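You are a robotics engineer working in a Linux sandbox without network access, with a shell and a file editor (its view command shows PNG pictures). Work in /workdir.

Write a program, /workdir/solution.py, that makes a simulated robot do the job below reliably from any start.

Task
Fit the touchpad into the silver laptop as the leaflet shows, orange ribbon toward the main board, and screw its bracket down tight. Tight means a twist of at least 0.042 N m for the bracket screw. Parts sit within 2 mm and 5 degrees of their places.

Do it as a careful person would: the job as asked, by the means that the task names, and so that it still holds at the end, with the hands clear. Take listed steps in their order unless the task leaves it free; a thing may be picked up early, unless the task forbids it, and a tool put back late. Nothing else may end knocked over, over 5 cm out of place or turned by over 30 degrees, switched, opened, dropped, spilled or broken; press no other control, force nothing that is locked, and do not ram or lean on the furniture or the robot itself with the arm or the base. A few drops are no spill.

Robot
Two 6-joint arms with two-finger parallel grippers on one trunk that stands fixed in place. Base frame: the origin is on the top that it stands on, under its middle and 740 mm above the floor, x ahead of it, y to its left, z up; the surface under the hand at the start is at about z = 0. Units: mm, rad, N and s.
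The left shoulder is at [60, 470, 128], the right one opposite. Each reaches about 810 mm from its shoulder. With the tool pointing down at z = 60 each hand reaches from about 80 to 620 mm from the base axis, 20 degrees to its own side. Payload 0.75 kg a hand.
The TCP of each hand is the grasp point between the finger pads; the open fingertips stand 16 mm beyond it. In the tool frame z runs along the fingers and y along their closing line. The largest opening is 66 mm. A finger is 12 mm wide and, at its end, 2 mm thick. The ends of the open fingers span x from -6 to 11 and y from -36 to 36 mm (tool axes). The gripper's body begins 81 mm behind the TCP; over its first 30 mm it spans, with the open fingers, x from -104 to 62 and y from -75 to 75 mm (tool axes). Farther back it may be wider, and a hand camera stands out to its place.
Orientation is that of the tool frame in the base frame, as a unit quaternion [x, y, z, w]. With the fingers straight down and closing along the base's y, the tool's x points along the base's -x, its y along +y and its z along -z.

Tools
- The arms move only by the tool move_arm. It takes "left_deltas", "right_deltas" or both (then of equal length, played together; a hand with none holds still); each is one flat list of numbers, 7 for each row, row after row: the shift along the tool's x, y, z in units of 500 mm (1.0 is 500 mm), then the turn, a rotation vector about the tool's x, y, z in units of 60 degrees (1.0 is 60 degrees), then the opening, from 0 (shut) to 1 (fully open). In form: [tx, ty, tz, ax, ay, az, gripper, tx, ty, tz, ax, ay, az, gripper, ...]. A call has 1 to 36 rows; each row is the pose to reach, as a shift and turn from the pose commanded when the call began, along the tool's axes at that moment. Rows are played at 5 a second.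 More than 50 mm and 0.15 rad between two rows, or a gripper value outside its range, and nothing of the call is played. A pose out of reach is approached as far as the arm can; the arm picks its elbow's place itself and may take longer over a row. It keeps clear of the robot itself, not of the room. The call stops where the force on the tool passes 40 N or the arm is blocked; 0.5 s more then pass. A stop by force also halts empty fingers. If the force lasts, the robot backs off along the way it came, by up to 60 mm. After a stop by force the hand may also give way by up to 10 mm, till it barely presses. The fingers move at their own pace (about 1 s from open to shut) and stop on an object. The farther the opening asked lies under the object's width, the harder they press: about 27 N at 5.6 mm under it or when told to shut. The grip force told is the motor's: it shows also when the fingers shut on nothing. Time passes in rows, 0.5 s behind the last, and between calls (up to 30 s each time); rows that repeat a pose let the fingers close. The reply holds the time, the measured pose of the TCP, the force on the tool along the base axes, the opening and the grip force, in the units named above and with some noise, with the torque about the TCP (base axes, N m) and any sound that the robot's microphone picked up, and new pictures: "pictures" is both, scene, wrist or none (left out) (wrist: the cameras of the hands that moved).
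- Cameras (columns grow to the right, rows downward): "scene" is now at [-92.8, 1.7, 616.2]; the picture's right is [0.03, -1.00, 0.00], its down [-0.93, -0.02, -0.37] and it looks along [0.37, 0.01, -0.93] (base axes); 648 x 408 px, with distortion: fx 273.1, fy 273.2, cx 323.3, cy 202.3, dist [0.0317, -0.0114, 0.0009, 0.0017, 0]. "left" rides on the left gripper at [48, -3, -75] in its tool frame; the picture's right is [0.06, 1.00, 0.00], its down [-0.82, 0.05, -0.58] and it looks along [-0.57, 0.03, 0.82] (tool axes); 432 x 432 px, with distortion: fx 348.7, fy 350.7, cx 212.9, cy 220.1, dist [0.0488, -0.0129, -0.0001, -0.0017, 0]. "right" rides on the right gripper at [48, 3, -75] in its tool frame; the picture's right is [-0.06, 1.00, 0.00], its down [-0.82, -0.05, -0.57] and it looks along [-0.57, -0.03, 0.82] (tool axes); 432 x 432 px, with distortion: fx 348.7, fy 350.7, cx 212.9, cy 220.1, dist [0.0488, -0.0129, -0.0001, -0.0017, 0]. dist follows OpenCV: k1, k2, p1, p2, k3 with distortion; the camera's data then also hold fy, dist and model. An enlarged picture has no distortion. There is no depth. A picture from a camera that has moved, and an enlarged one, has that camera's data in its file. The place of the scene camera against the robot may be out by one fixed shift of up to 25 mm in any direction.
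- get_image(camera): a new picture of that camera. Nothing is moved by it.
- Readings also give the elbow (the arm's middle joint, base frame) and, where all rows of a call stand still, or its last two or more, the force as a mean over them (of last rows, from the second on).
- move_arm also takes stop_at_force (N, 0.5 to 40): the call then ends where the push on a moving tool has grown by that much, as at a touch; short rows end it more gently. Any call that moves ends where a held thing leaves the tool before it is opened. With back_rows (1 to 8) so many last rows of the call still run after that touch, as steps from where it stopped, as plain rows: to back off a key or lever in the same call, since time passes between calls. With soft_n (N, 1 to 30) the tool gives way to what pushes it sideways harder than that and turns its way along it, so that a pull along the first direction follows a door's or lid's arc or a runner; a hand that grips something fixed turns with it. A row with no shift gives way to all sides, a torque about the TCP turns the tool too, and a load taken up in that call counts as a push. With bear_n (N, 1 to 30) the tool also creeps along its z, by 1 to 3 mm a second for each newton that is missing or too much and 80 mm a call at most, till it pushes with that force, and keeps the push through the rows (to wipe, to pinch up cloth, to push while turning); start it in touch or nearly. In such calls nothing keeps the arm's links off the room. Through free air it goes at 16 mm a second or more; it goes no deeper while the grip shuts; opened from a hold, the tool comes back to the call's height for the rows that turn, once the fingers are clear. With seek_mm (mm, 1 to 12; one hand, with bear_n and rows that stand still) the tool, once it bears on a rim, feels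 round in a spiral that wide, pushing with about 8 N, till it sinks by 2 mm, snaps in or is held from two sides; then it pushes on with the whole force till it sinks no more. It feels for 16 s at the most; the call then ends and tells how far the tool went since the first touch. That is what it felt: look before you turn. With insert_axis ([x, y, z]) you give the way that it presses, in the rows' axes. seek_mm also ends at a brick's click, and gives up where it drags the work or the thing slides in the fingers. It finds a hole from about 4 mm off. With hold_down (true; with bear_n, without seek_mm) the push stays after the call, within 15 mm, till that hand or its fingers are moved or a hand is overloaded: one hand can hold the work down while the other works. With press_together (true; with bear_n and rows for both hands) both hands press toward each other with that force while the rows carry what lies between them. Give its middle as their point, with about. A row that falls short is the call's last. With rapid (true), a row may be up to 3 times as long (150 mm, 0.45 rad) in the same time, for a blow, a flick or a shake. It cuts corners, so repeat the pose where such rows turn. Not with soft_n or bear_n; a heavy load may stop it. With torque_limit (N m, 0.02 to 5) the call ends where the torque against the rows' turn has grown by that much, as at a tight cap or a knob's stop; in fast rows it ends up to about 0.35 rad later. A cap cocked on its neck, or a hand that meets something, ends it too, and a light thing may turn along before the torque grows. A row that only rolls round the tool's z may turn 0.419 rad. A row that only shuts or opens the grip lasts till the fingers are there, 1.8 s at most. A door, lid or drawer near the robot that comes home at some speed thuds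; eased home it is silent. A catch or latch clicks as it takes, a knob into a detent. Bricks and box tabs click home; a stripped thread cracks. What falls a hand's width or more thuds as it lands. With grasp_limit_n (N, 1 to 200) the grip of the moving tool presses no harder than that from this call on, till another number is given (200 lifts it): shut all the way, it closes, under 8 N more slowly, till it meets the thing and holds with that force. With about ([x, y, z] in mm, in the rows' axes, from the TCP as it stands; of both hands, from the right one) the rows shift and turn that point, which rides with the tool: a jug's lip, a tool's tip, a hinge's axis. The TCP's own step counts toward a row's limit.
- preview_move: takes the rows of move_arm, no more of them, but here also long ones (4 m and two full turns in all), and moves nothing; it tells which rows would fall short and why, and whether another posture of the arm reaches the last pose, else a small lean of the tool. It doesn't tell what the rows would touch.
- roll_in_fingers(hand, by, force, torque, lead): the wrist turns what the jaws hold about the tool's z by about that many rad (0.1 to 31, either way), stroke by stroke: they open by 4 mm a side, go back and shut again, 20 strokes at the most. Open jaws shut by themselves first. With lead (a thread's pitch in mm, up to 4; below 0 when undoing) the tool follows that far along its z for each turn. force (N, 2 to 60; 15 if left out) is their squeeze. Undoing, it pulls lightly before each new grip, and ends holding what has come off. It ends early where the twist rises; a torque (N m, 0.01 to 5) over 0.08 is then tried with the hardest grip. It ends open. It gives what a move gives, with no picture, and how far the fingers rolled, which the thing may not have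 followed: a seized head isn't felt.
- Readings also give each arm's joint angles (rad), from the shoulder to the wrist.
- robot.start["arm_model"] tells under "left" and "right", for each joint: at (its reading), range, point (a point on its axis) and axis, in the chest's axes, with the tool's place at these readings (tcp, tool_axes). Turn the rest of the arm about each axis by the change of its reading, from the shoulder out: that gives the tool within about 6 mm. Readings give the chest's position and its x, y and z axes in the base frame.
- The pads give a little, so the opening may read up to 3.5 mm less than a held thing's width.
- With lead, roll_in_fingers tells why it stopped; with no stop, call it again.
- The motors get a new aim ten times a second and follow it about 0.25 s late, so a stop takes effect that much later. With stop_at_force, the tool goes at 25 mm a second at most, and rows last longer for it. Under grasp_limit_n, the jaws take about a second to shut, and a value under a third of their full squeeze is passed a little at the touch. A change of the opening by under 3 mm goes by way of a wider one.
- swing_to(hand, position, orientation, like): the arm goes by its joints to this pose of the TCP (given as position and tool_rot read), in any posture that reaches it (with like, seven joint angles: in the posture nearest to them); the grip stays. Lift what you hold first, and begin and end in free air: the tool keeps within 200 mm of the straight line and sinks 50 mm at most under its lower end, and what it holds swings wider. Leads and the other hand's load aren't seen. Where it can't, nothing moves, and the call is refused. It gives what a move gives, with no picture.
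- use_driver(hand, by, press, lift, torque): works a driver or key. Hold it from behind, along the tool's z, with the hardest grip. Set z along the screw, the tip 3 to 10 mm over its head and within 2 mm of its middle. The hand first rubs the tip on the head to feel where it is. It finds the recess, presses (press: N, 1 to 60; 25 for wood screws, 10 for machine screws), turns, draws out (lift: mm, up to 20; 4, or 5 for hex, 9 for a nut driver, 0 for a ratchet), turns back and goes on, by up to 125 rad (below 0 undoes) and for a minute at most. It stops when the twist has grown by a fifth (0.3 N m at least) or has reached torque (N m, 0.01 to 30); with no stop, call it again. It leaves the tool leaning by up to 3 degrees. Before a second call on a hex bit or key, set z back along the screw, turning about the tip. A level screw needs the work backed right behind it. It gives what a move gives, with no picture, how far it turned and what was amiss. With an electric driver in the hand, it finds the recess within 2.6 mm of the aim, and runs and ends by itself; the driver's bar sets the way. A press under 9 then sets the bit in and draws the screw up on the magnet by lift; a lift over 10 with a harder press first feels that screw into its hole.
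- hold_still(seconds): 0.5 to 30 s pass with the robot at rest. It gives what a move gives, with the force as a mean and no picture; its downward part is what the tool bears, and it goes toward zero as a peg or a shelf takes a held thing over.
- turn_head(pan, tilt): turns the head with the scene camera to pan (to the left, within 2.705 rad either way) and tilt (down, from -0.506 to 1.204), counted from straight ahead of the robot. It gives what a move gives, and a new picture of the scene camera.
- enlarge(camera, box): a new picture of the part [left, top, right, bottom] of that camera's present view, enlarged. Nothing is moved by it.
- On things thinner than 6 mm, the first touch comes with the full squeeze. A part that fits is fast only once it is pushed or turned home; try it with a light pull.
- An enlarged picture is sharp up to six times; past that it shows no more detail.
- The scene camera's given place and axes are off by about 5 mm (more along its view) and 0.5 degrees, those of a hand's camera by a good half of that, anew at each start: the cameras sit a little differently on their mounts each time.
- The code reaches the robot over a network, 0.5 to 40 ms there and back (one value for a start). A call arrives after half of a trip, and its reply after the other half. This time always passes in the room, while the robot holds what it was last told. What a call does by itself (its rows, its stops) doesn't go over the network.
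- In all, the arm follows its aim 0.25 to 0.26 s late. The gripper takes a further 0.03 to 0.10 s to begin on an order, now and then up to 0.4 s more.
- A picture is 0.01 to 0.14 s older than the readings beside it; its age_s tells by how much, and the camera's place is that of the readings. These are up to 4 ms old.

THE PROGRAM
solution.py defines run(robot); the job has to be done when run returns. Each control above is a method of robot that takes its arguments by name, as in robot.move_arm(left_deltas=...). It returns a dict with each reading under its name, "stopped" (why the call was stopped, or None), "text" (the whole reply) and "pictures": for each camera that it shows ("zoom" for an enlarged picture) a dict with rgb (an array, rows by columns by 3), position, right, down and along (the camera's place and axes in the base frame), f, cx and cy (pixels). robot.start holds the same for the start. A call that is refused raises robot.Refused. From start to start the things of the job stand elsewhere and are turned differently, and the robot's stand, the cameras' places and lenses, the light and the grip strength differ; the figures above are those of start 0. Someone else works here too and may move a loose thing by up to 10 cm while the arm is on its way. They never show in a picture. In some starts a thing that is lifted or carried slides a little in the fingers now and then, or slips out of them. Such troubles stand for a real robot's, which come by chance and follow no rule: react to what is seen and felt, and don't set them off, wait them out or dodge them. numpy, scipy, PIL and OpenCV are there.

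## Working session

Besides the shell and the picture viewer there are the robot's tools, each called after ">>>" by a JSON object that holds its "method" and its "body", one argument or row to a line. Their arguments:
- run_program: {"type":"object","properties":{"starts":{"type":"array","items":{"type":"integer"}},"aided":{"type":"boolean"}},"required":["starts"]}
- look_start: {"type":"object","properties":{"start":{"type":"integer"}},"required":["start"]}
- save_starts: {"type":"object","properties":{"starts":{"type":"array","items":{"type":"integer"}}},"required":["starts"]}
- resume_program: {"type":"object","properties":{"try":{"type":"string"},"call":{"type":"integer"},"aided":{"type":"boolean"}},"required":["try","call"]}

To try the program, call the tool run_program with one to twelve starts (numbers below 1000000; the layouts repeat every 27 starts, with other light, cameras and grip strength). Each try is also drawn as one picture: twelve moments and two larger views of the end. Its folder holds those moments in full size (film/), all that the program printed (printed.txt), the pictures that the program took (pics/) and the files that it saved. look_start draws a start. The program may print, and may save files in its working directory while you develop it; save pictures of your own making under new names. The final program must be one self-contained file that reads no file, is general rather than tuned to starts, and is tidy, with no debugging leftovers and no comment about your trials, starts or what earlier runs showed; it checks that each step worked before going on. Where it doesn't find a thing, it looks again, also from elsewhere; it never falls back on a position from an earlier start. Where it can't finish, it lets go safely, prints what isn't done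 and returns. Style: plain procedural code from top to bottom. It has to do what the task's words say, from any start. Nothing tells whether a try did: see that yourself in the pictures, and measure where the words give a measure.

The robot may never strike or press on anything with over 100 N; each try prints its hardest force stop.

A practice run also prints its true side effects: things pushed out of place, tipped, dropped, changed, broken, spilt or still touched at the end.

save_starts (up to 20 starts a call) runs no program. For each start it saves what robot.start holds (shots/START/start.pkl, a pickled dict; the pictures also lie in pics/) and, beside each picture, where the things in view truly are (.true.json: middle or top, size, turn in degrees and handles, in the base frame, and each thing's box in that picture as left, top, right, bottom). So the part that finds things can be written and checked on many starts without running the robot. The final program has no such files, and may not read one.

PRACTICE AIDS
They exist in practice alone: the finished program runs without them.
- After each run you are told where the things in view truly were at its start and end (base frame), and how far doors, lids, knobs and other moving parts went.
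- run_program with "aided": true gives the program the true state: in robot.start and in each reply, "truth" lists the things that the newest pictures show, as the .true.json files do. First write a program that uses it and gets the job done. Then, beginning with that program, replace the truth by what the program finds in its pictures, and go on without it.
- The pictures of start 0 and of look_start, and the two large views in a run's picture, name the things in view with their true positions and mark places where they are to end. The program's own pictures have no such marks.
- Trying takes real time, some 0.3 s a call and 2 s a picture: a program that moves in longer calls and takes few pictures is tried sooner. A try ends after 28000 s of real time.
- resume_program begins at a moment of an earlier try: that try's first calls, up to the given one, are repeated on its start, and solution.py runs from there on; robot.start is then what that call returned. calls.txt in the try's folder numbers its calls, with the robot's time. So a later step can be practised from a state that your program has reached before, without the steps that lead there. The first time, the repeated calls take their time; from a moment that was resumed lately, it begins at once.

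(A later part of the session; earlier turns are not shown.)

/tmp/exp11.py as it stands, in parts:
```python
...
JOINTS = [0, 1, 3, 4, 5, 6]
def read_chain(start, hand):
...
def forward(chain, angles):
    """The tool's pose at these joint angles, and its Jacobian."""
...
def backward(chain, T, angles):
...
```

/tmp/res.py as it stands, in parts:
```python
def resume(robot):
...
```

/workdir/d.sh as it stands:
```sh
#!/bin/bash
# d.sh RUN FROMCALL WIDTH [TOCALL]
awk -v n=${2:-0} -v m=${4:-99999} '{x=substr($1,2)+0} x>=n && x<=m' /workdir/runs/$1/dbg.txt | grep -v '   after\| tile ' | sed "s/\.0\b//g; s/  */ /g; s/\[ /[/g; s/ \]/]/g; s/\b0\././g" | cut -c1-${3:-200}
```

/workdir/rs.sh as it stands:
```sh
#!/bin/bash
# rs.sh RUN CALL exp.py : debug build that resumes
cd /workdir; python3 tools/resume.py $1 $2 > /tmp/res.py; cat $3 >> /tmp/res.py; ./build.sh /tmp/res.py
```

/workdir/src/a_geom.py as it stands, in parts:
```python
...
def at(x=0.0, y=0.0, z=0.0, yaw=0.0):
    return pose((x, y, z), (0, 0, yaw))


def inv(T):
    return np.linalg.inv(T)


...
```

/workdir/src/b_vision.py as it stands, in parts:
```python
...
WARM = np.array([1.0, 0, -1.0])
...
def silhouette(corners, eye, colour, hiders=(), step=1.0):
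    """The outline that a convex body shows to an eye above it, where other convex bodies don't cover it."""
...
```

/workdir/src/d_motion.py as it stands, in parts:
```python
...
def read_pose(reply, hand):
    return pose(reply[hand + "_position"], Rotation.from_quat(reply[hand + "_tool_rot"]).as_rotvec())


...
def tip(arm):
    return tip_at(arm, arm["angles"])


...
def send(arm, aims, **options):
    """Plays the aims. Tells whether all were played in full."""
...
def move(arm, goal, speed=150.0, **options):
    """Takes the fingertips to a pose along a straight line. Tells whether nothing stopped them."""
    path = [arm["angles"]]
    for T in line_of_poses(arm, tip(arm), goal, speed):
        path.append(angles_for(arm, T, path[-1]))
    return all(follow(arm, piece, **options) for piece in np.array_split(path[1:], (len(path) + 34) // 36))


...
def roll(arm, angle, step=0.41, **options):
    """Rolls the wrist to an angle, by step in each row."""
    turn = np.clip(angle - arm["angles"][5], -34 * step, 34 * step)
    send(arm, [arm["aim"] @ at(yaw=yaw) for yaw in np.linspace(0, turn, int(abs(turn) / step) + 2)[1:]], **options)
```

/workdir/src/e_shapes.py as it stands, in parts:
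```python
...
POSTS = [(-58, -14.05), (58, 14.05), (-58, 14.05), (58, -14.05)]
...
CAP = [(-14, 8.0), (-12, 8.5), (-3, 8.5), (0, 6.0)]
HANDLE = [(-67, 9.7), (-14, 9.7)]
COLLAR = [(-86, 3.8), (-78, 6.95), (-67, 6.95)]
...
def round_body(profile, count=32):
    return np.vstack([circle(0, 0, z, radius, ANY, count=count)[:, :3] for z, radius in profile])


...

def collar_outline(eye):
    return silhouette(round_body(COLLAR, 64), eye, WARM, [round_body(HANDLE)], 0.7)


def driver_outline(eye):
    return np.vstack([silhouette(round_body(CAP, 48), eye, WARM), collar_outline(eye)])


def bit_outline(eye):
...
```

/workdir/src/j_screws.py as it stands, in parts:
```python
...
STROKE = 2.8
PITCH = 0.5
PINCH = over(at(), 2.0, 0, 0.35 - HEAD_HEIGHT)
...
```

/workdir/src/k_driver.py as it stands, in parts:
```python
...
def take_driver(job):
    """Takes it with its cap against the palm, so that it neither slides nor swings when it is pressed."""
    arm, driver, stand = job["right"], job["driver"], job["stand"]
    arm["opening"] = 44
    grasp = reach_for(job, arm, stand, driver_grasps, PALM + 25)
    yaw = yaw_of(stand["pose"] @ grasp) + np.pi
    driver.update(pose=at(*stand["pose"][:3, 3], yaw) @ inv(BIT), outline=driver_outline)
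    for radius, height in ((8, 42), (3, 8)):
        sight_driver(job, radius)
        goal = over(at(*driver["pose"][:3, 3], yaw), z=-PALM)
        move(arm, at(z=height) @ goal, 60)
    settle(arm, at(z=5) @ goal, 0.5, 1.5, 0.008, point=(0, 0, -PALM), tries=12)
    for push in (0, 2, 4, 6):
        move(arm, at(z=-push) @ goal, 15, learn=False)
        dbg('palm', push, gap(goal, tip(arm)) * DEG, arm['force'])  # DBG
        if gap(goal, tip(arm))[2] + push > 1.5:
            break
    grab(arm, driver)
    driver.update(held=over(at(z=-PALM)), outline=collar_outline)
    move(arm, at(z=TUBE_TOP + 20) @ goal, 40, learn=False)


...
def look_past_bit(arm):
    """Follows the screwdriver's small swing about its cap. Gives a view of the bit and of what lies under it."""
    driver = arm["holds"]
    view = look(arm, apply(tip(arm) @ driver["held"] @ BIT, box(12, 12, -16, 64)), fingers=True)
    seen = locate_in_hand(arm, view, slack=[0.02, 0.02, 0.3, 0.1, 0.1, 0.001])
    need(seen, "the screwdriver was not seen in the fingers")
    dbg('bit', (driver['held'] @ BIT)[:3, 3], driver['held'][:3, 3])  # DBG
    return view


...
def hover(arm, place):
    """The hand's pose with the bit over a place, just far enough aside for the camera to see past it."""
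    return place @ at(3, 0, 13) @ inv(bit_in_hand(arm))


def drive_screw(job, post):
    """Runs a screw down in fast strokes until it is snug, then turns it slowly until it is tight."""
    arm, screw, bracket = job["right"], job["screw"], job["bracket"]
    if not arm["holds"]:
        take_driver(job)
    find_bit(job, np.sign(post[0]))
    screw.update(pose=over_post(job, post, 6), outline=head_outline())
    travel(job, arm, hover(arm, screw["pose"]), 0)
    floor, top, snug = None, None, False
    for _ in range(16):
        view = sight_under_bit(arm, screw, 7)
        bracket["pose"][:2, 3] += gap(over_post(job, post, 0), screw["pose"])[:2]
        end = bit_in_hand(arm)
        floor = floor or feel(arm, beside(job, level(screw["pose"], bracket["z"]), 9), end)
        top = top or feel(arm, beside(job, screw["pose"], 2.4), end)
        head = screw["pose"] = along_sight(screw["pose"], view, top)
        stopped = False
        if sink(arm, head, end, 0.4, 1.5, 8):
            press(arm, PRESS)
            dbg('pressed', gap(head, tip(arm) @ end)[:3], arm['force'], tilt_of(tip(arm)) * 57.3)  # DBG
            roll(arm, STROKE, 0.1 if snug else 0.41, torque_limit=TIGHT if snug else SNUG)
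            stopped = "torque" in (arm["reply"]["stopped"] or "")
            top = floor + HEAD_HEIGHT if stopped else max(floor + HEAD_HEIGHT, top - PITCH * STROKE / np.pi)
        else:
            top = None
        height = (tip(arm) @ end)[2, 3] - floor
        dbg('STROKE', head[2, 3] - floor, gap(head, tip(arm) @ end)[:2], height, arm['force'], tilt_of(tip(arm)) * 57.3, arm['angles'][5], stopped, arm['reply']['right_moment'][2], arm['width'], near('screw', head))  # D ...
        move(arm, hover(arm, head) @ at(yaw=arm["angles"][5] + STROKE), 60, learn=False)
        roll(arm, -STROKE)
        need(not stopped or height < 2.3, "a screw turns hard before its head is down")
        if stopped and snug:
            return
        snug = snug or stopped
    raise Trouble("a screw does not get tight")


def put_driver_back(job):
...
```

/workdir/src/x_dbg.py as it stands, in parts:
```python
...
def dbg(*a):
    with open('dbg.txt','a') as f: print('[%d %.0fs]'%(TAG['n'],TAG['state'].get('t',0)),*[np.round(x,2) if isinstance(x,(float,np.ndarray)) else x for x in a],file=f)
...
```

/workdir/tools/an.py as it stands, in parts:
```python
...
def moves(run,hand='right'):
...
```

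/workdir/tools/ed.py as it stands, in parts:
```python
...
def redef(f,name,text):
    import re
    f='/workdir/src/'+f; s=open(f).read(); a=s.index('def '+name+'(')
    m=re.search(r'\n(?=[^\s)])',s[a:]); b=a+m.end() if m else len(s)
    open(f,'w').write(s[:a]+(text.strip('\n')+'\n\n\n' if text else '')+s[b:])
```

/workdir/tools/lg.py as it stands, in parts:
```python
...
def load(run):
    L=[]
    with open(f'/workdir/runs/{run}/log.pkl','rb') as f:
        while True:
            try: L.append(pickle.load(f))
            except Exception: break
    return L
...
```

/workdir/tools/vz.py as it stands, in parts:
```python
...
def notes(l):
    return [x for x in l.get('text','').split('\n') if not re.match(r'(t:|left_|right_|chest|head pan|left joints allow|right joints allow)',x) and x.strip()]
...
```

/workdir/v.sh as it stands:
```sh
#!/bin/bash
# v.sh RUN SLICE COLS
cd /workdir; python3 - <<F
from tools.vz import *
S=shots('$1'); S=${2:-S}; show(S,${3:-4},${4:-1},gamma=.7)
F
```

>>> {"method": "resume_program", "body": {
  "try": "050_start0",
  "call": 333,
  "aided": true
}}

```text
start 0: the program crashed; ended at 692 s after 103 calls; force stops 0; side effects: tp driver is still touched; picture: runs/051_start0/film.png
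truly, at the start (base frame, mm): green touchpad middle [277.0, 342.0, 14.0], turned -103.0 degrees; touchpad bracket middle [190.0, 367.0, 16.0], turned -108.0 degrees; leaflet middle [497.0, 49.0, 133.0], turned -97.0 degrees; small screwdriver middle [325.0, -286.0, 76.0], turned -85.0 degrees; silver laptop middle [208.0, 30.0, 10.0], turned -90.0 degrees; screwdriver stand middle [324.0, -285.0, 23.0], turned -85.0 degrees; parts board middle [234.0, 354.0, 6.0], turned -106.0 degrees; duct tape middle [530.0, -390.0, 24.0], turned -90.0 degrees; screw rack middle [14.0, -237.0, 7.0], turned -77.0 degrees; mug middle [520.0, 430.0, 48.0], turned 60.0 degrees
truly, at the end (base frame, mm): green touchpad middle [136.0, 23.0, 11.0], turned -88.0 degrees; touchpad bracket middle [137.0, 23.0, 18.0], turned -89.0 degrees; bracket screw middle [152.0, -35.0, 17.0], turned 106.0 degrees; bracket screw middle [124.0, -35.0, 17.0], turned 85.0 degrees; small screwdriver middle [146.0, -38.0, 101.0], turned 26.0 degrees; silver laptop middle [206.0, 25.0, 10.0], turned -89.0 degrees; screw rack middle [16.0, -236.0, 7.0], turned -77.0 degrees; parts board middle [234.0, 354.0, 6.0], turned -106.0 degrees; screwdriver stand middle [324.0, -285.0, 23.0], turned -85.0 degrees; mug middle [520.0, 430.0, 48.0], turned 60.0 degrees; leaflet middle [497.0, 49.0, 133.0], turned -97.0 degrees
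Traceback (most recent call last):
  File "solution.py", line 1441, in run
    drive_screw(job,post)
    ~~~~~~~~~~~^^^^^^^^^^
  File "solution.py", line 1266, in drive_screw
    view = sight_under_bit(arm, screw, 7)
  File "solution.py", line 1245, in sight_under_bit
    view = look_past_bit(arm)
  File "solution.py", line 1217, in look_past_bit
    need(seen, "the screwdriver was not seen in the fingers")
    ~~~~^^^^^^^^^^^^^^^^^^^^^^^^^^^^^^^^^^^^^^^^^^^^^^^^^^^^^
  File "solution.py", line 13, in need
    raise Trouble(trouble)
<run_path>.Trouble: the screwdriver was not seen in the fingers
```

```bash
cd /workdir; ./d.sh 051_start0 0 150 | grep -v 'locate screwdriver \|locate bit' | head -130
```

```text
[337 506s] bit [-.3 .3 43.42] [-. -. -92.58]
[337 506s] FOUND BIT .98 [-.61 .25 43.41] [.46 .08 -92.58]
[341 510s] bit [-.42 .2 43.33] [.45 .08 -92.67]
[341 510s] locate screw .69 1 [-2.28 -3.93 .01 . -. -.] @ [143.18 92.08 20.61]
[342 513s] tap -4 [.04 .91 17.73] -2.4 2.04
[343 515s] tap -4 [.25 1.92 6.72] -1.8 .75
[344 518s] tap -4 [.26 .35 5.69] -2 .2
[345 520s] tap -4 [.45 .03 5.25] -3 .19
[346 522s] tap 1 [-.42 .26 .57] -1.7 .59
[347 525s] tap 1.03 [-.37 .43 .55] -.5 .44
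[348 527s] tap -4 [-.35 .09 3.28] -2.1 .29
[349 529s] tap -4 [.31 -.04 4.7] -2.4 .07
[350 532s] tap 1 [.04 -.55 .78] -.8 .46
[351 534s] tap .82 [.76 .43 .75] -1.5 .67
[352 536s] tap 1.6 [.06 -.44 -.32] -2.8 .76
[353 539s] tap 1.6 [-.27 .23 -.4] -2 .59
[354 541s] tap 1.6 [-.03 .3 -1.] -2.6 .7
[355 542s] pressed [.23 .15 -1.12] [-2.3 -12.7 7.1] .91
[356 547s] STROKE 6.21 [.56 -.01] 4.7 [-.1 -1.4 9.8] 1.03 2.79 False -.03 12.2 [153, 86, 17] y137 t0
[360 552s] bit [-.16 .26 43.23] [.45 .07 -92.77]
[360 552s] locate screw .76 1 [.34 .41 .01 . -. -.] @ [143.65 92.71 21.37]
[361 554s] tap 1.6 [-1.36 .33 .05] -2 .59
[362 556s] tap 1.6 [-.29 . .21] .8 .55
[363 559s] tap 1.6 [.1 -.17 -.59] -1 .75
[364 560s] pressed [.28 . -.99] [-2.9 -13.6 7.5] .87
[365 565s] STROKE 5.77 [.12 -.24] 4.37 [-.9 -3.7 10.7] .98 2.79 False .02 12.2 [153, 86, 16] y176 t0
[369 570s] bit [.02 .26 43.14] [.45 .07 -92.85]
[369 570s] locate screw .74 1 [.27 .52 .01 . -. -.] @ [143.84 93.11 20.92]
[370 573s] tap 1.6 [-.43 .17 -.35] -.7 .78
[371 575s] tap 1.6 [.4 -.08 -.73] -2.2 .7
[372 576s] pressed [.14 -.23 -1.05] [-2.7 -10.6 8.2] .94
[373 580s] STROKE 5.32 [.06 -.38] 3.93 [1.4 9.5 16.1] 1.15 2.8 False -.02 12.2 [153, 86, 16] y-145 t0
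[377 585s] bit [.18 .28 43.03] [.45 .07 -92.97]
[377 585s] locate screw .77 1 [-.19 -.34 .01 . -. -.] @ [143.57 92.66 20.48]
[378 587s] tap 1.6 [-.21 .01 -.48] -1.4 .6
[379 589s] pressed [.55 .18 -2.11] [-2.1 -10.3 6.4] .89
[380 594s] STROKE 4.88 [.27 .07] 2.26 [.2 1. 8.3] .89 2.8 False .03 12.2 [153, 86, 15] y-116 t0
[384 599s] bit [.34 .31 42.94] [.45 .07 -93.06]
[384 599s] locate screw .79 .96 [.01 .14 .01 . -. -.] @ [143.51 92.68 20.03]
[385 601s] tap 1.6 [.11 .41 -.62] -1.4 .67
[386 602s] pressed [.59 .18 -.76] [-1.6 -13.9 7.2] .86
[387 607s] STROKE 4.43 [.44 .23] 3.26 [2.4 10.5 15.] .98 2.79 False -.03 12.2 [153, 86, 15] y-75 t0
[391 612s] bit [.47 .34 42.85] [.45 .07 -93.15]
[391 612s] locate screw .79 1 [.34 .29 .01 . -. -.] @ [143.77 92.86 19.59]
[392 614s] tap 1.6 [-.15 -.41 .09] .1 .54
[393 617s] tap 1.6 [.63 -.05 -.31] -1.8 .72
[394 619s] tap 1.6 [.68 .08 -.41] -2.5 .64
[395 620s] pressed [.31 .29 -2.12] [. 3.6 11.7] .86
[396 625s] STROKE 3.99 [.2 .34] 1.46 [.2 -1.4 7.7] .98 2.8 False .01 12.2 [153, 86, 14] y-31 t0
[400 630s] bit [.66 .29 42.73] [.45 .07 -93.27]
[400 630s] locate screw .8 .96 [.04 -.21 .01 . -. -.] @ [143.73 92.53 19.14]
[401 633s] tap 1.6 [.69 -.09 -.5] -2.6 .71
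[402 634s] pressed [.49 .65 -.91] [-1.7 -12.5 6.6] .78
[403 640s] STOP ['stopped in row 14 (right hand): the torque grew by the amount asked; the commanded pose is now the measured one'] [143.64 92.89 59.2
[403 640s] STROKE 3.8 [-.05 .37] 1.36 [2.3 8.7 3.2] 1.02 2.54 True -.02 12.2 [153, 86, 14] y71 t0
[407 644s] bit [.85 .32 42.62] [.44 .07 -93.38]
[407 644s] locate screw .69 1 [-3.76 -4.77 .01 . -. .] @ [139.94 87.71 18.95]
[408 647s] tap 1.6 [-1.22 .94 2.65] -3.3 .49
[409 649s] tap 1.6 [-.36 .69 2.34] -2.9 .36
[410 651s] tap 1.6 [-.08 -.44 2.92] -2.9 .46
[411 654s] tap 1.6 [-.85 -.22 1.74] -2.2 .41
[412 656s] tap 1.6 [.58 -.48 3.62] -2.6 .24
[413 658s] tap 1.6 [-.89 .45 3.12] -2.8 .35
[414 661s] tap 1.6 [-.11 .01 2.32] -3.1 .37
[415 663s] tap 1.6 [-.31 -.51 3.44] -2.6 .19
[415 663s] STROKE 3.8 [-.62 -1.1] 7.24 [-2.8 -16.5 -2.6] .19 -2.89 False -.02 12.2 [149, 81, 14] y83 t0
[419 666s] bit [1.03 .21 42.55] [.44 .07 -93.45]
[419 666s] locate screw .81 1 [-.07 .09 .01 . -. -.] @ [139.87 87.79 18.96]
[420 668s] tap -4 [-2.06 .54 9.04] -2.4 .49
[421 670s] tap -4 [.26 -.86 4.95] -1.9 .24
[422 673s] tap 1 [.89 .03 .05] -2.1 .61
[423 675s] tap 1.55 [.89 1.09 .23] -.3 .54
[424 677s] tap 1.6 [.77 -.08 -.47] -2 .74
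[425 678s] pressed [.24 .41 -1.31] [-2.2 -12.5 8.2] .93
[426 682s] STOP ['stopped in row 10 (right hand): the torque grew by the amount asked; the commanded pose is now the measured one'] [139.89 88.62 59.1
[426 682s] STROKE 4.04 [.99 .17] 1.46 [.9 .8 -.4] .92 -2.08 True .01 12.2 [149, 81, 14] y76 t0
[432 688s] bit [.99 .14 42.51] [.44 .07 -93.49]
[432 688s] FOUND BIT 1 [.65 .32 42.51] [.97 -.19 -93.49]
```

```bash
cd /workdir; grep 'locate screwdriver' runs/051_start0/dbg.txt | awk '{printf "%s ",$6}'; python3 - <<E
from tools.an import *
M=moves('051_start0')
for m in M:
    if m['n'] in (394,395,396,397,398,401,402,403,404,405,406,408,409,424,425,426,427,428): print(m['n'],m['rows'],'T',np.round(m['T'][:3,3],1),'aim',np.round(m['aim'][:3,3],1),'q6',round(m['q'][5],2),'lag',np.round(m['lag']*1e3),m['w'][:3],m['w'][5])
E
./v.sh 051_start0 '[s for s in S if s["name"]=="screwdriver"][-3:]' 3 1
```

```text
0.71 0.64 0.69 0.69 0.73 0.71 0.71 0.71 0.73 0.6 0.73 0.58 394 9 T [155.8  84.8  72.9] aim [154.   85.2  73.1] q6 -2.89 lag [-1. -0.  0. 12. -1.  3.] [ -3.4 -16.9  -2.5] -20.0
395 3 T [155.5  85.2  71.2] aim [153.5  82.4  60.9] q6 -2.89 lag [-1.  8. 20. 11. -7.  3.] [ 0.   3.6 11.7] -20.0
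396 14 T [155.7  85.2  70.8] aim [153.5  82.4  60.9] q6 2.8 lag [ -0.   5.  24.  10. -11.   6.] [ 0.2 -1.4  7.7] 10.0
397 3 T [153.4  80.2  80.1] aim [149.9  80.9  95.5] q6 2.7 lag [  3. -32.   8.   9.  -2.  -1.] [ 3.6 19.9  0.4] -10.0
398 14 T [152.5  80.7  83.8] aim [149.9  80.9  95.5] q6 -2.79 lag [  1. -28.  12.   9.  -6.  -8.] [ 2.2 10.4  0. ] -30.0
401 9 T [155.8  84.2  72.5] aim [154.   84.7  72.7] q6 -2.89 lag [-1. -2.  2. 11. -3. -5.] [ -2.5 -16.7  -2.6] 30.0
402 3 T [155.6  85.1  72.1] aim [153.5  81.9  60.6] q6 -2.89 lag [-1.  8. 24. 11. -9. -5.] [ -1.7 -12.5   6.6] -20.0
403 14 T [155.7  84.7  70.6] aim [153.5  81.9  60.6] q6 2.54 lag [ -0.   4.  27.   9. -13. 252.] [2.3 8.7 3.2] -20.0
404 2 T [153.   80.6  70.9] aim [149.9  80.4  95.2] q6 2.45 lag [  4. -49.  11.   4.   4.   1.] [ 5.5 29.4 -7.6] -80.0
405 13 T [151.4  79.5  84.5] aim [149.9  80.4  95.2] q6 -2.8 lag [  4. -18.  -2.  -2.   2.   1.] [ 2.5 16.2 -0.1] 10.0
406 1 T [151.4  79.5  84.7] aim [149.9  80.4  95.2] q6 -2.8 lag [  4. -18.  -2.  -2.   2.   2.] [ 2.6 15.3 -0.6] -10.0
408 9 T [150.6  79.5  75.5] aim [150.1  79.9  72.7] q6 -2.89 lag [  1.  10. -10.  -0.   6.   2.] [ -2.6 -16.   -3.3] -20.0
409 9 T [151.3  79.3  75.2] aim [150.5  79.6  72.7] q6 -2.89 lag [  1.  10. -10.   0.   7.   2.] [ -2.8 -15.2  -2.9] 10.0
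424 9 T [152.1  79.1  72.6] aim [151.8  79.7  68.4] q6 -2.89 lag [  0.  14. -13.   1.   7.   3.] [ -3.2 -16.1  -2. ] 0.0
425 3 T [151.6  79.8  71.8] aim [151.3  76.7  56.5] q6 -2.89 lag [-1. 23.  8.  1. -1.  3.] [ -2.2 -12.5   8.2] 10.0
426 35 T [152.   80.3  70.5] aim [151.3  76.7  56.5] q6 -2.08 lag [  -0.   20.   10.    2.    2. 2598.] [ 0.9  0.8 -0.4] 10.0
427 3 T [146.1  75.   85.2] aim [146.   74.8  95.1] q6 -2.17 lag [  0. -22.   8.  -0.  -3.  -3.] [ 4.  19.3  0.7] 10.0
428 2 T [145.9  74.   84.8] aim [146.   74.8  95.1] q6 -2.8 lag [  0. -21.   4.  -0.  -5.  -5.] [ 0.6  0.8 -3.6] -20.0
```

View /tmp/a.png

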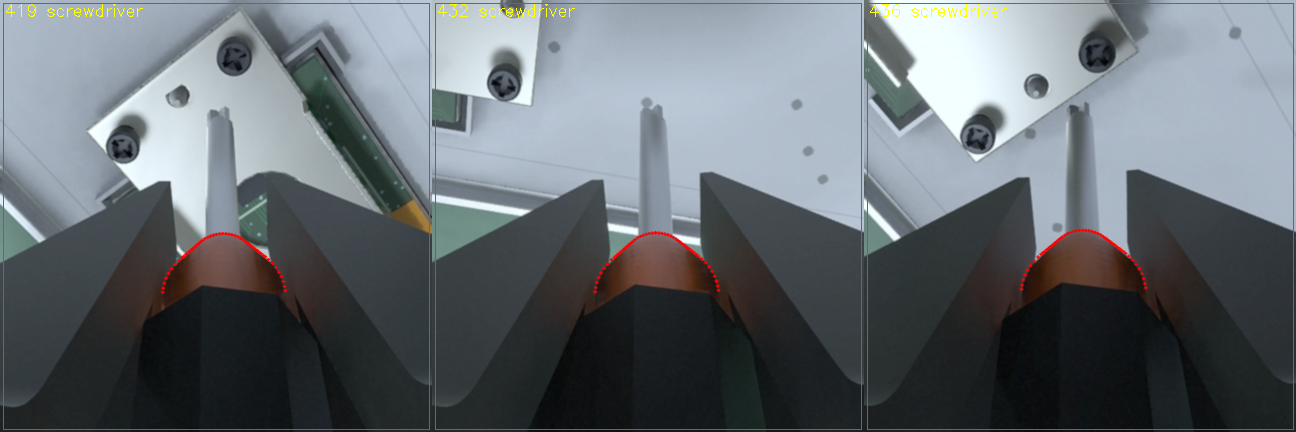

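```bash
cd /workdir; python3 - <<'E'
from tools.ed import *
sub('j_screws.py','PITCH = 0.5','PITCH = 0.4')
redef('e_shapes.py','collar_outline','''def collar_outline(eye):
    outline = silhouette(round_body(COLLAR, 96), eye, WARM, [round_body(HANDLE)], 0.3)
    return outline[outline[:, 2] < -82]
''')
redef('e_shapes.py','driver_outline','''def driver_outline(eye):
    return np.vstack([silhouette(round_body(CAP, 48), eye, WARM),
                      silhouette(round_body(COLLAR, 64), eye, WARM, [round_body(HANDLE)])])
''')
sub('k_driver.py','[0.02, 0.02, 0.3, 0.1','[0.01, 0.01, 0.01, 0.1',
'''        move(arm, hover(arm, head) @ at(yaw=arm["angles"][5] + STROKE), 60, learn=False)
        roll(arm, -STROKE)
''','''        move(arm, at(z=18) @ tip(arm), 40, learn=False)
        roll(arm, -STROKE)
''','''    for _ in range(16):
''','''    for _ in range(16):
        move(arm, hover(arm, screw["pose"]), learn=False)
''')
E
cat > exp/drive.py <<'E'
def run(robot):
    job=resume(robot); arm=job['right']; job['driver']['outline']=collar_outline
    for post in (POSTS[1],):
        drive_screw(job,post)
    put_driver_back(job)
    for kw in (dict(stop_at_force=0.5),):
        a=job['left']; send(a,[at(z=z)@a['aim'] for z in (10,20,30,20,10,0)],**kw); dbg(notes(a['reply']),a['force'])
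E
./rs.sh 051_start0 428 exp/drive.py
```

```text
(no output)
```

>>> {"method": "resume_program", "body": {
  "try": "051_start0",
  "call": 428,
  "aided": true
}}

```text
start 0: the program ran to its end; ended at 841 s after 97 calls; force stops 0; side effects: none; picture: runs/052_start0/film.png
truly, at the start (base frame, mm): green touchpad middle [277.0, 342.0, 14.0], turned -103.0 degrees; touchpad bracket middle [190.0, 367.0, 16.0], turned -108.0 degrees; leaflet middle [497.0, 49.0, 133.0], turned -97.0 degrees; small screwdriver middle [325.0, -286.0, 76.0], turned -85.0 degrees; silver laptop middle [208.0, 30.0, 10.0], turned -90.0 degrees; screwdriver stand middle [324.0, -285.0, 23.0], turned -85.0 degrees; parts board middle [234.0, 354.0, 6.0], turned -106.0 degrees; duct tape middle [530.0, -390.0, 24.0], turned -90.0 degrees; screw rack middle [14.0, -237.0, 7.0], turned -77.0 degrees; mug middle [520.0, 430.0, 48.0], turned 60.0 degrees
truly, at the end (base frame, mm): green touchpad middle [136.0, 23.0, 11.0], turned -88.0 degrees; touchpad bracket middle [137.0, 23.0, 18.0], turned -89.0 degrees; bracket screw middle [121.0, 81.0, 17.0], turned 102.0 degrees; bracket screw middle [152.0, -35.0, 14.0], turned 28.0 degrees; bracket screw middle [149.0, 81.0, 14.0], turned 76.0 degrees; bracket screw middle [124.0, -35.0, 17.0], turned 85.0 degrees; small screwdriver middle [325.0, -285.0, 76.0], turned -86.0 degrees; screwdriver stand middle [324.0, -285.0, 23.0], turned -85.0 degrees; duct tape middle [530.0, -390.0, 24.0], turned -90.0 degrees; parts board middle [234.0, 354.0, 6.0], turned -106.0 degrees; blue drive carton middle [250.0, -560.0, 9.0], turned -95.0 degrees; mug middle [520.0, 430.0, 48.0], turned 60.0 degrees;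 leaflet middle [497.0, 49.0, 133.0], turned -97.0 degrees; screw rack middle [16.0, -236.0, 7.0], turned -77.0 degrees; silver laptop middle [206.0, 25.0, 10.0], turned -89.0 degrees; green memory carton middle [110.0, -570.0, 9.0], turned -86.0 degrees
truly, parts that move: flat brown box left lid wing turns from 90 (shut) to 0 (open) degrees: 0 at the start, 0 to 0 on the way, 0 at the end; flat brown box left back ear turns from 90 (shut) to 0 (open) degrees: 0 at the start, 0 to 0 on the way, 0 at the end
```

```bash
cd /workdir; ./d.sh 052_start0 0 170 | grep -v 'locate screwdriver 1\|locate bit' | head -130
```

```text
[432 688s] bit [1.04 .2 42.55] [.44 .07 -93.45]
[432 688s] FOUND BIT 1 [.64 .3 42.55] [1.05 -.08 -93.45]
[437 693s] bit [.73 .36 42.55] [1.05 -.08 -93.45]
[437 693s] locate screw .74 .88 [3.44 1.02 .01 . -. -.] @ [143.67 -27.18 20.61]
[438 696s] tap -4 [-1.84 1.16 3.41] 2.7 .15
[439 698s] tap 1 [.88 -.27 1.95] 12.3 .39
[440 700s] tap -.35 [.1 -.78 1.97] 10.6 .33
[441 702s] tap -4 [-.31 -.12 3.79] 2.6 .19
[442 705s] tap 1 [-.17 -.67 1.33] 11.2 .14
[443 707s] tap .27 [.12 -.68 1.42] 7 .21
[444 710s] tap 1.6 [.21 .02 -.59] 4 .22
[445 711s] pressed [.22 .38 -2.37] [-1. . 14.] .22
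[446 715s] STROKE 5.47 [.05 .29] 2.66 [. -1.6 11.1] .35 2.8 False 0 12.2 [152, -35, 16] y155 t0
[451 721s] bit [.86 .34 42.55] [1.05 -.08 -93.45]
[451 721s] locate screw .74 .96 [-.19 .28 .01 . -. -.] @ [143.67 -26.54 22.04]
[452 724s] tap 1.6 [.34 .81 -.54] 7.9 .26
[453 725s] pressed [.3 .38 -.93] [.2 2.9 18.1] .31
[454 728s] STROKE 5.11 [.17 .34] 3.79 [-1.5 -2.7 13.5] .32 2.79 False -.01 12 [152, -35, 16] y-168 t0
[459 735s] bit [.92 .34 42.55] [1.05 -.08 -93.45]
[459 735s] locate screw .76 1 [. .07 .01 . -. -.] @ [143.62 -26.56 21.69]
[460 737s] tap 1.6 [.55 .09 -.78] 4.1 .32
[461 738s] pressed [.61 .02 -.89] [.1 .3 15.1] .43
[462 742s] STROKE 4.75 [.42 .06] 1.94 [-1. -3.4 13.] .29 2.79 False -.03 12 [152, -35, 15] y-123 t0
[467 748s] bit [.95 .34 42.55] [1.05 -.08 -93.45]
[467 748s] locate screw .76 1 [.35 .16 .01 . . -.] @ [143.91 -26.5 21.33]
[468 751s] tap 1.6 [.2 .14 -.84] 7.7 .21
[469 752s] pressed [.33 .11 -.9] [-.1 1.9 18.1] .33
[470 756s] STROKE 4.4 [.12 .06] 3.05 [-.6 -6.1 15.3] .27 2.79 False .04 12 [152, -35, 15] y-79 t0
[475 762s] bit [1.02 .34 42.55] [1.05 -.08 -93.45]
[475 762s] locate screw .78 1 [.08 .21 .01 . -. -.] @ [143.94 -26.39 20.97]
[476 764s] tap 1.6 [.89 -.02 -.73] 5.3 .38
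[477 766s] pressed [.33 -.11 -1.22] [.5 1.1 16.2] .32
[478 769s] STROKE 4.04 [.3 -.19] .95 [-.7 -.8 12.3] .3 2.79 False -.01 12 [152, -35, 14] y-32 t0
[483 776s] bit [1.07 .32 42.55] [1.05 -.08 -93.45]
[483 776s] locate screw .8 1 [-.29 .14 .01 . -. -.] @ [143.59 -26.34 20.62]
[484 778s] tap 1.6 [.02 .46 -.93] 6.8 .24
[485 779s] pressed [.71 .11 -1.3] [.5 3.3 19.6] .35
[486 783s] STROKE 3.8 [.52 .08] 2.17 [1.1 2. 13.6] .21 2.79 False -.01 12 [152, -35, 14] y47 t0
[491 790s] bit [1.13 .31 42.55] [1.05 -.08 -93.45]
[491 790s] locate screw .81 1 [.49 -.04 .01 . . -.] @ [144.04 -26.44 20.38]
[492 792s] tap 1.6 [-.06 .6 -1.19] 5.8 .38
[493 793s] pressed [-.08 .06 -1.71] [-1.6 -6.1 13.6] .22
[494 794s] STOP ['stopped in row 3 (right hand): the torque grew by the amount asked; the commanded pose is now the measured one'] [142.87 -26.92 61.22] [-.1 -1.1 1.8]
[494 794s] STROKE 3.8 [. .15] 2.11 [-.1 -1.1 1.8] .21 -2.64 True .03 12 [152, -35, 14] y44 t0
[499 798s] bit [1.17 .31 42.55] [1.05 -.08 -93.45]
[499 798s] locate screw .81 1 [-.22 .02 .01 . -. -.] @ [143.82 -26.43 20.37]
[500 800s] tap 1.6 [.5 -.09 -1.47] 4 .34
[501 801s] pressed [.3 -.1 -1.57] [-.6 -5.6 12.9] .35
[502 808s] STOP ['stopped in row 18 (right hand): the torque grew by the amount asked; the commanded pose is now the measured one'] [143.01 -25.66 59.67] [.6 -2.8 -1.1]
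[502 808s] STROKE 3.8 [.32 -.24] .56 [.6 -2.8 -1.1] .43 -1.29 True .06 12 [152, -35, 14] y28 t0
[509 818s] locate screwdriver's stand .55 1 [. -.16 .13 .06 -.1 .] @ [319.09 -276.36 8.47]
[512 820s] locate screwdriver's stand .61 1 [.63 .11 .37 -.13 . -.] @ [319.71 -276.25 8.84]
[514 821s] bit [1.24 .3 42.55] [1.05 -.08 -93.45]
[514 821s] locate socket .86 1 [-.61 -.04 . . . .] @ [319.1 -276.29 46.84]
[515 824s] tap -4 [-.49 .18 3.57] 5.5 .24
[516 826s] tap 1 [1.3 .14 3.35] 16.4 .23
[517 828s] tap -1.75 [.42 -.22 3.39] 12.4 .34
[518 830s] tap 3.2 [-.92 .43 -3.45] 3.2 .54
[519 832s] lower 28 [.06 .45 26.9 -.3 .16 -.06] [1.3 .1 3.2]
[520 834s] lower 1 [.64 .06 -.05 -.19 .28 .24] [1.1 .7 3.8]
[524 840s] locate screwdriver .87 1 [-.16 1.58 -.73 .24 .54 -.] @ [320.68 -275.17 147.45]
[525 841s] STOP ["stopped in row 1 (left hand): the force on the tool changed by as much as was asked; the commanded pose now lies on the row's line, as far along as the 
[525 841s] ["stopped in row 1 (left hand): the force on the tool changed by as much as was asked; the commanded pose now lies on the row's line, as far along as the tool 
```

```bash
cd /workdir; python3 - <<E
from tools.an import *
M={m['n']:m for m in moves('051_start0')}
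a=np.mean([M[n]['lag'] for n in (343,344,345,348,349)],0); b=np.mean([M[n]['lag'] for n in (409,410,411,412,413,414,415,420,421)],0)
print(a*1e3,b*1e3)
L=load('034_start0'); st=L[0]; ch=read_chain(st,'right'); q=M[410]['q']
E=forward(ch,q+b)[0]@inv(forward(ch,q+a)[0])
T0=read_pose(st,'right'); q0=backward(ch,T0,np.array(st['right_joint angles'])[JOINTS]); A=E@T0
print(T0[:3,3],A[:3,3],Rotation.from_matrix(A[:3,:3]).as_quat(),(backward(ch,A,q0)-q0)*1e3)
import pickle
for s in range(0,40,4):
    st=pickle.load(open(f'shots/{s}/start.pkl','rb')); print(s,st['left_position'],st['left_tool_rot'],st['right_position'],st['right_tool_rot'],st['right_wrist_force'])
M=moves('052_start0')
for m in M:
    if m['rows']>1 and m['n']>=499: print(m['n'],m['rows'],np.round(m['q'][1:3],2),'dq',np.round(m['dq']*1e3),'lag',np.round(m['lag']*1e3))
E
```

```text
[ 0.368 -2.697  0.891  8.725 -2.097 -0.471] [  0.416  13.881 -15.77    0.1     7.962   3.908]
[ 303.1 -181.5  288.4] [ 302.279 -179.411  288.131] [ 0.001  1.    -0.012 -0.   ] [ 11.716   6.72   -7.729 -12.686   5.162  13.009]
0 [342.7, 81.2, 209.4] [0.003, 1.0, 0.006, -0.004] [303.1, -181.5, 288.4] [-0.001, 1.0, -0.006, -0.004] [0.5, -0.8, 0.0]
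4 [339.4, 95.8, 241.6] [0.003, 1.0, 0.006, -0.005] [287.8, -205.9, 312.7] [-0.001, 1.0, -0.006, -0.004] [1.7, -0.6, 1.3]
8 [345.3, 68.1, 209.0] [0.003, 1.0, 0.007, -0.005] [362.2, -206.5, 210.2] [-0.002, 1.0, -0.005, -0.006] [0.2, -0.7, -0.2]
12 [340.9, 87.6, 208.8] [0.003, 1.0, 0.007, -0.005] [269.1, -229.7, 329.7] [-0.001, 1.0, -0.005, -0.003] [0.3, 0.4, -0.3]
16 [276.1, 83.9, 271.1] [0.004, 1.0, 0.005, -0.003] [388.4, -269.7, 211.0] [-0.001, 1.0, -0.003, -0.006] [0.5, -0.1, -0.4]
20 [346.2, 63.9, 209.0] [0.004, 1.0, 0.007, -0.004] [301.1, -185.1, 290.3] [-0.002, 1.0, -0.006, -0.004] [-0.1, 0.1, 0.7]
24 [341.5, 86.0, 208.8] [0.003, 1.0, 0.008, -0.006] [344.9, -234.7, 210.8] [-0.002, 1.0, -0.005, -0.004] [-0.6, -0.2, 0.0]
28 [345.5, 71.4, 209.0] [0.002, 1.0, 0.007, -0.005] [349.8, -227.8, 210.5] [-0.002, 1.0, -0.005, -0.006] [0.0, 0.1, 0.0]
32 [340.5, 90.1, 209.8] [0.003, 1.0, 0.006, -0.005] [306.3, -176.2, 291.9] [-0.002, 1.0, -0.005, -0.004] [0.3, 0.3, -0.9]
36 [343.7, 74.6, 209.0] [0.003, 1.0, 0.007, -0.006] [397.1, -240.0, 210.3] [-0.002, 1.0, -0.005, -0.005] [-0.2, -0.4, 0.3]
500 9 [0.38 1.56] dq [ -2.  17.  16.  -7. -40.  -2.] lag [-0. 14.  4.  1. -4.  5.]
501 3 [0.38 1.56] dq [ 0.  0.  0. -0. -0.  2.] lag [-1. 27. 12.  1. -4.  3.]
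502 35 [0.39 1.56] dq [   2.    6.   -4.   -3.   -2. 1613.] lag [  -3.   21.   16.    4.    0. 1790.]
503 4 [0.38 1.52] dq [  1.  -7. -43.   0.  60.  -0.] lag [  1. -22.  -6.   0.   1.   2.]
504 4 [0.38 1.51] dq [   -0.    -3.    -5.     2.     3. -1502.] lag [  1. -20.  -1.  -2.  -3.  -4.]
505 4 [0.34 1.34] dq [   2.  -37. -172.    0.  215.    0.] lag [ -0. -20.  -8.   1.   4.  -2.]
506 24 [-0.08  1.9 ] dq [-745. -427.  564.   20. -151. 1101.] lag [  3. -13.   0. -12.  -0.  10.]
510 3 [-0.03  2.  ] dq [   7.   48.   98.  -11. -148.   -7.] lag [  5.  12.  -1. -13.   2.   4.]
515 9 [0.   1.99] dq [-12.  33. -13.   6. -19.  -4.] lag [  4.  10.   1. -14.  -2.   9.]
516 9 [0.   1.99] dq [-4. -1.  2.  1. -9. -5.] lag [  8.  18.   8. -17. -10.  12.]
517 9 [0.01 1.99] dq [ 2.  5. -6. -2. 11.  7.] lag [  6.   9.   8. -14. -10.   5.]
518 9 [-0.01  2.02] dq [  0. -16.  32.   0. -13.  -2.] lag [  2.   6.   5. -13.  -6.   4.]
519 3 [-0.    2.04] dq [ -1.   7.  19.  -2. -33.   0.] lag [-1.  7.  3. -8. -2. -2.]
520 10 [0.04 2.08] dq [ -4.  44.  47.   3. -90. -10.] lag [  3.   6.   4. -11.  -3.   9.]
521 2 [0.04 2.08] dq [-2.  0.  0.  6.  0. -6.] lag [  5.   6.   4. -17.  -3.  14.]
522 15 [-0.1   1.82] dq [   2. -140. -262.   -4.  389.   11.] lag [  7.  -9. -17. -18.   7.   9.]
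```

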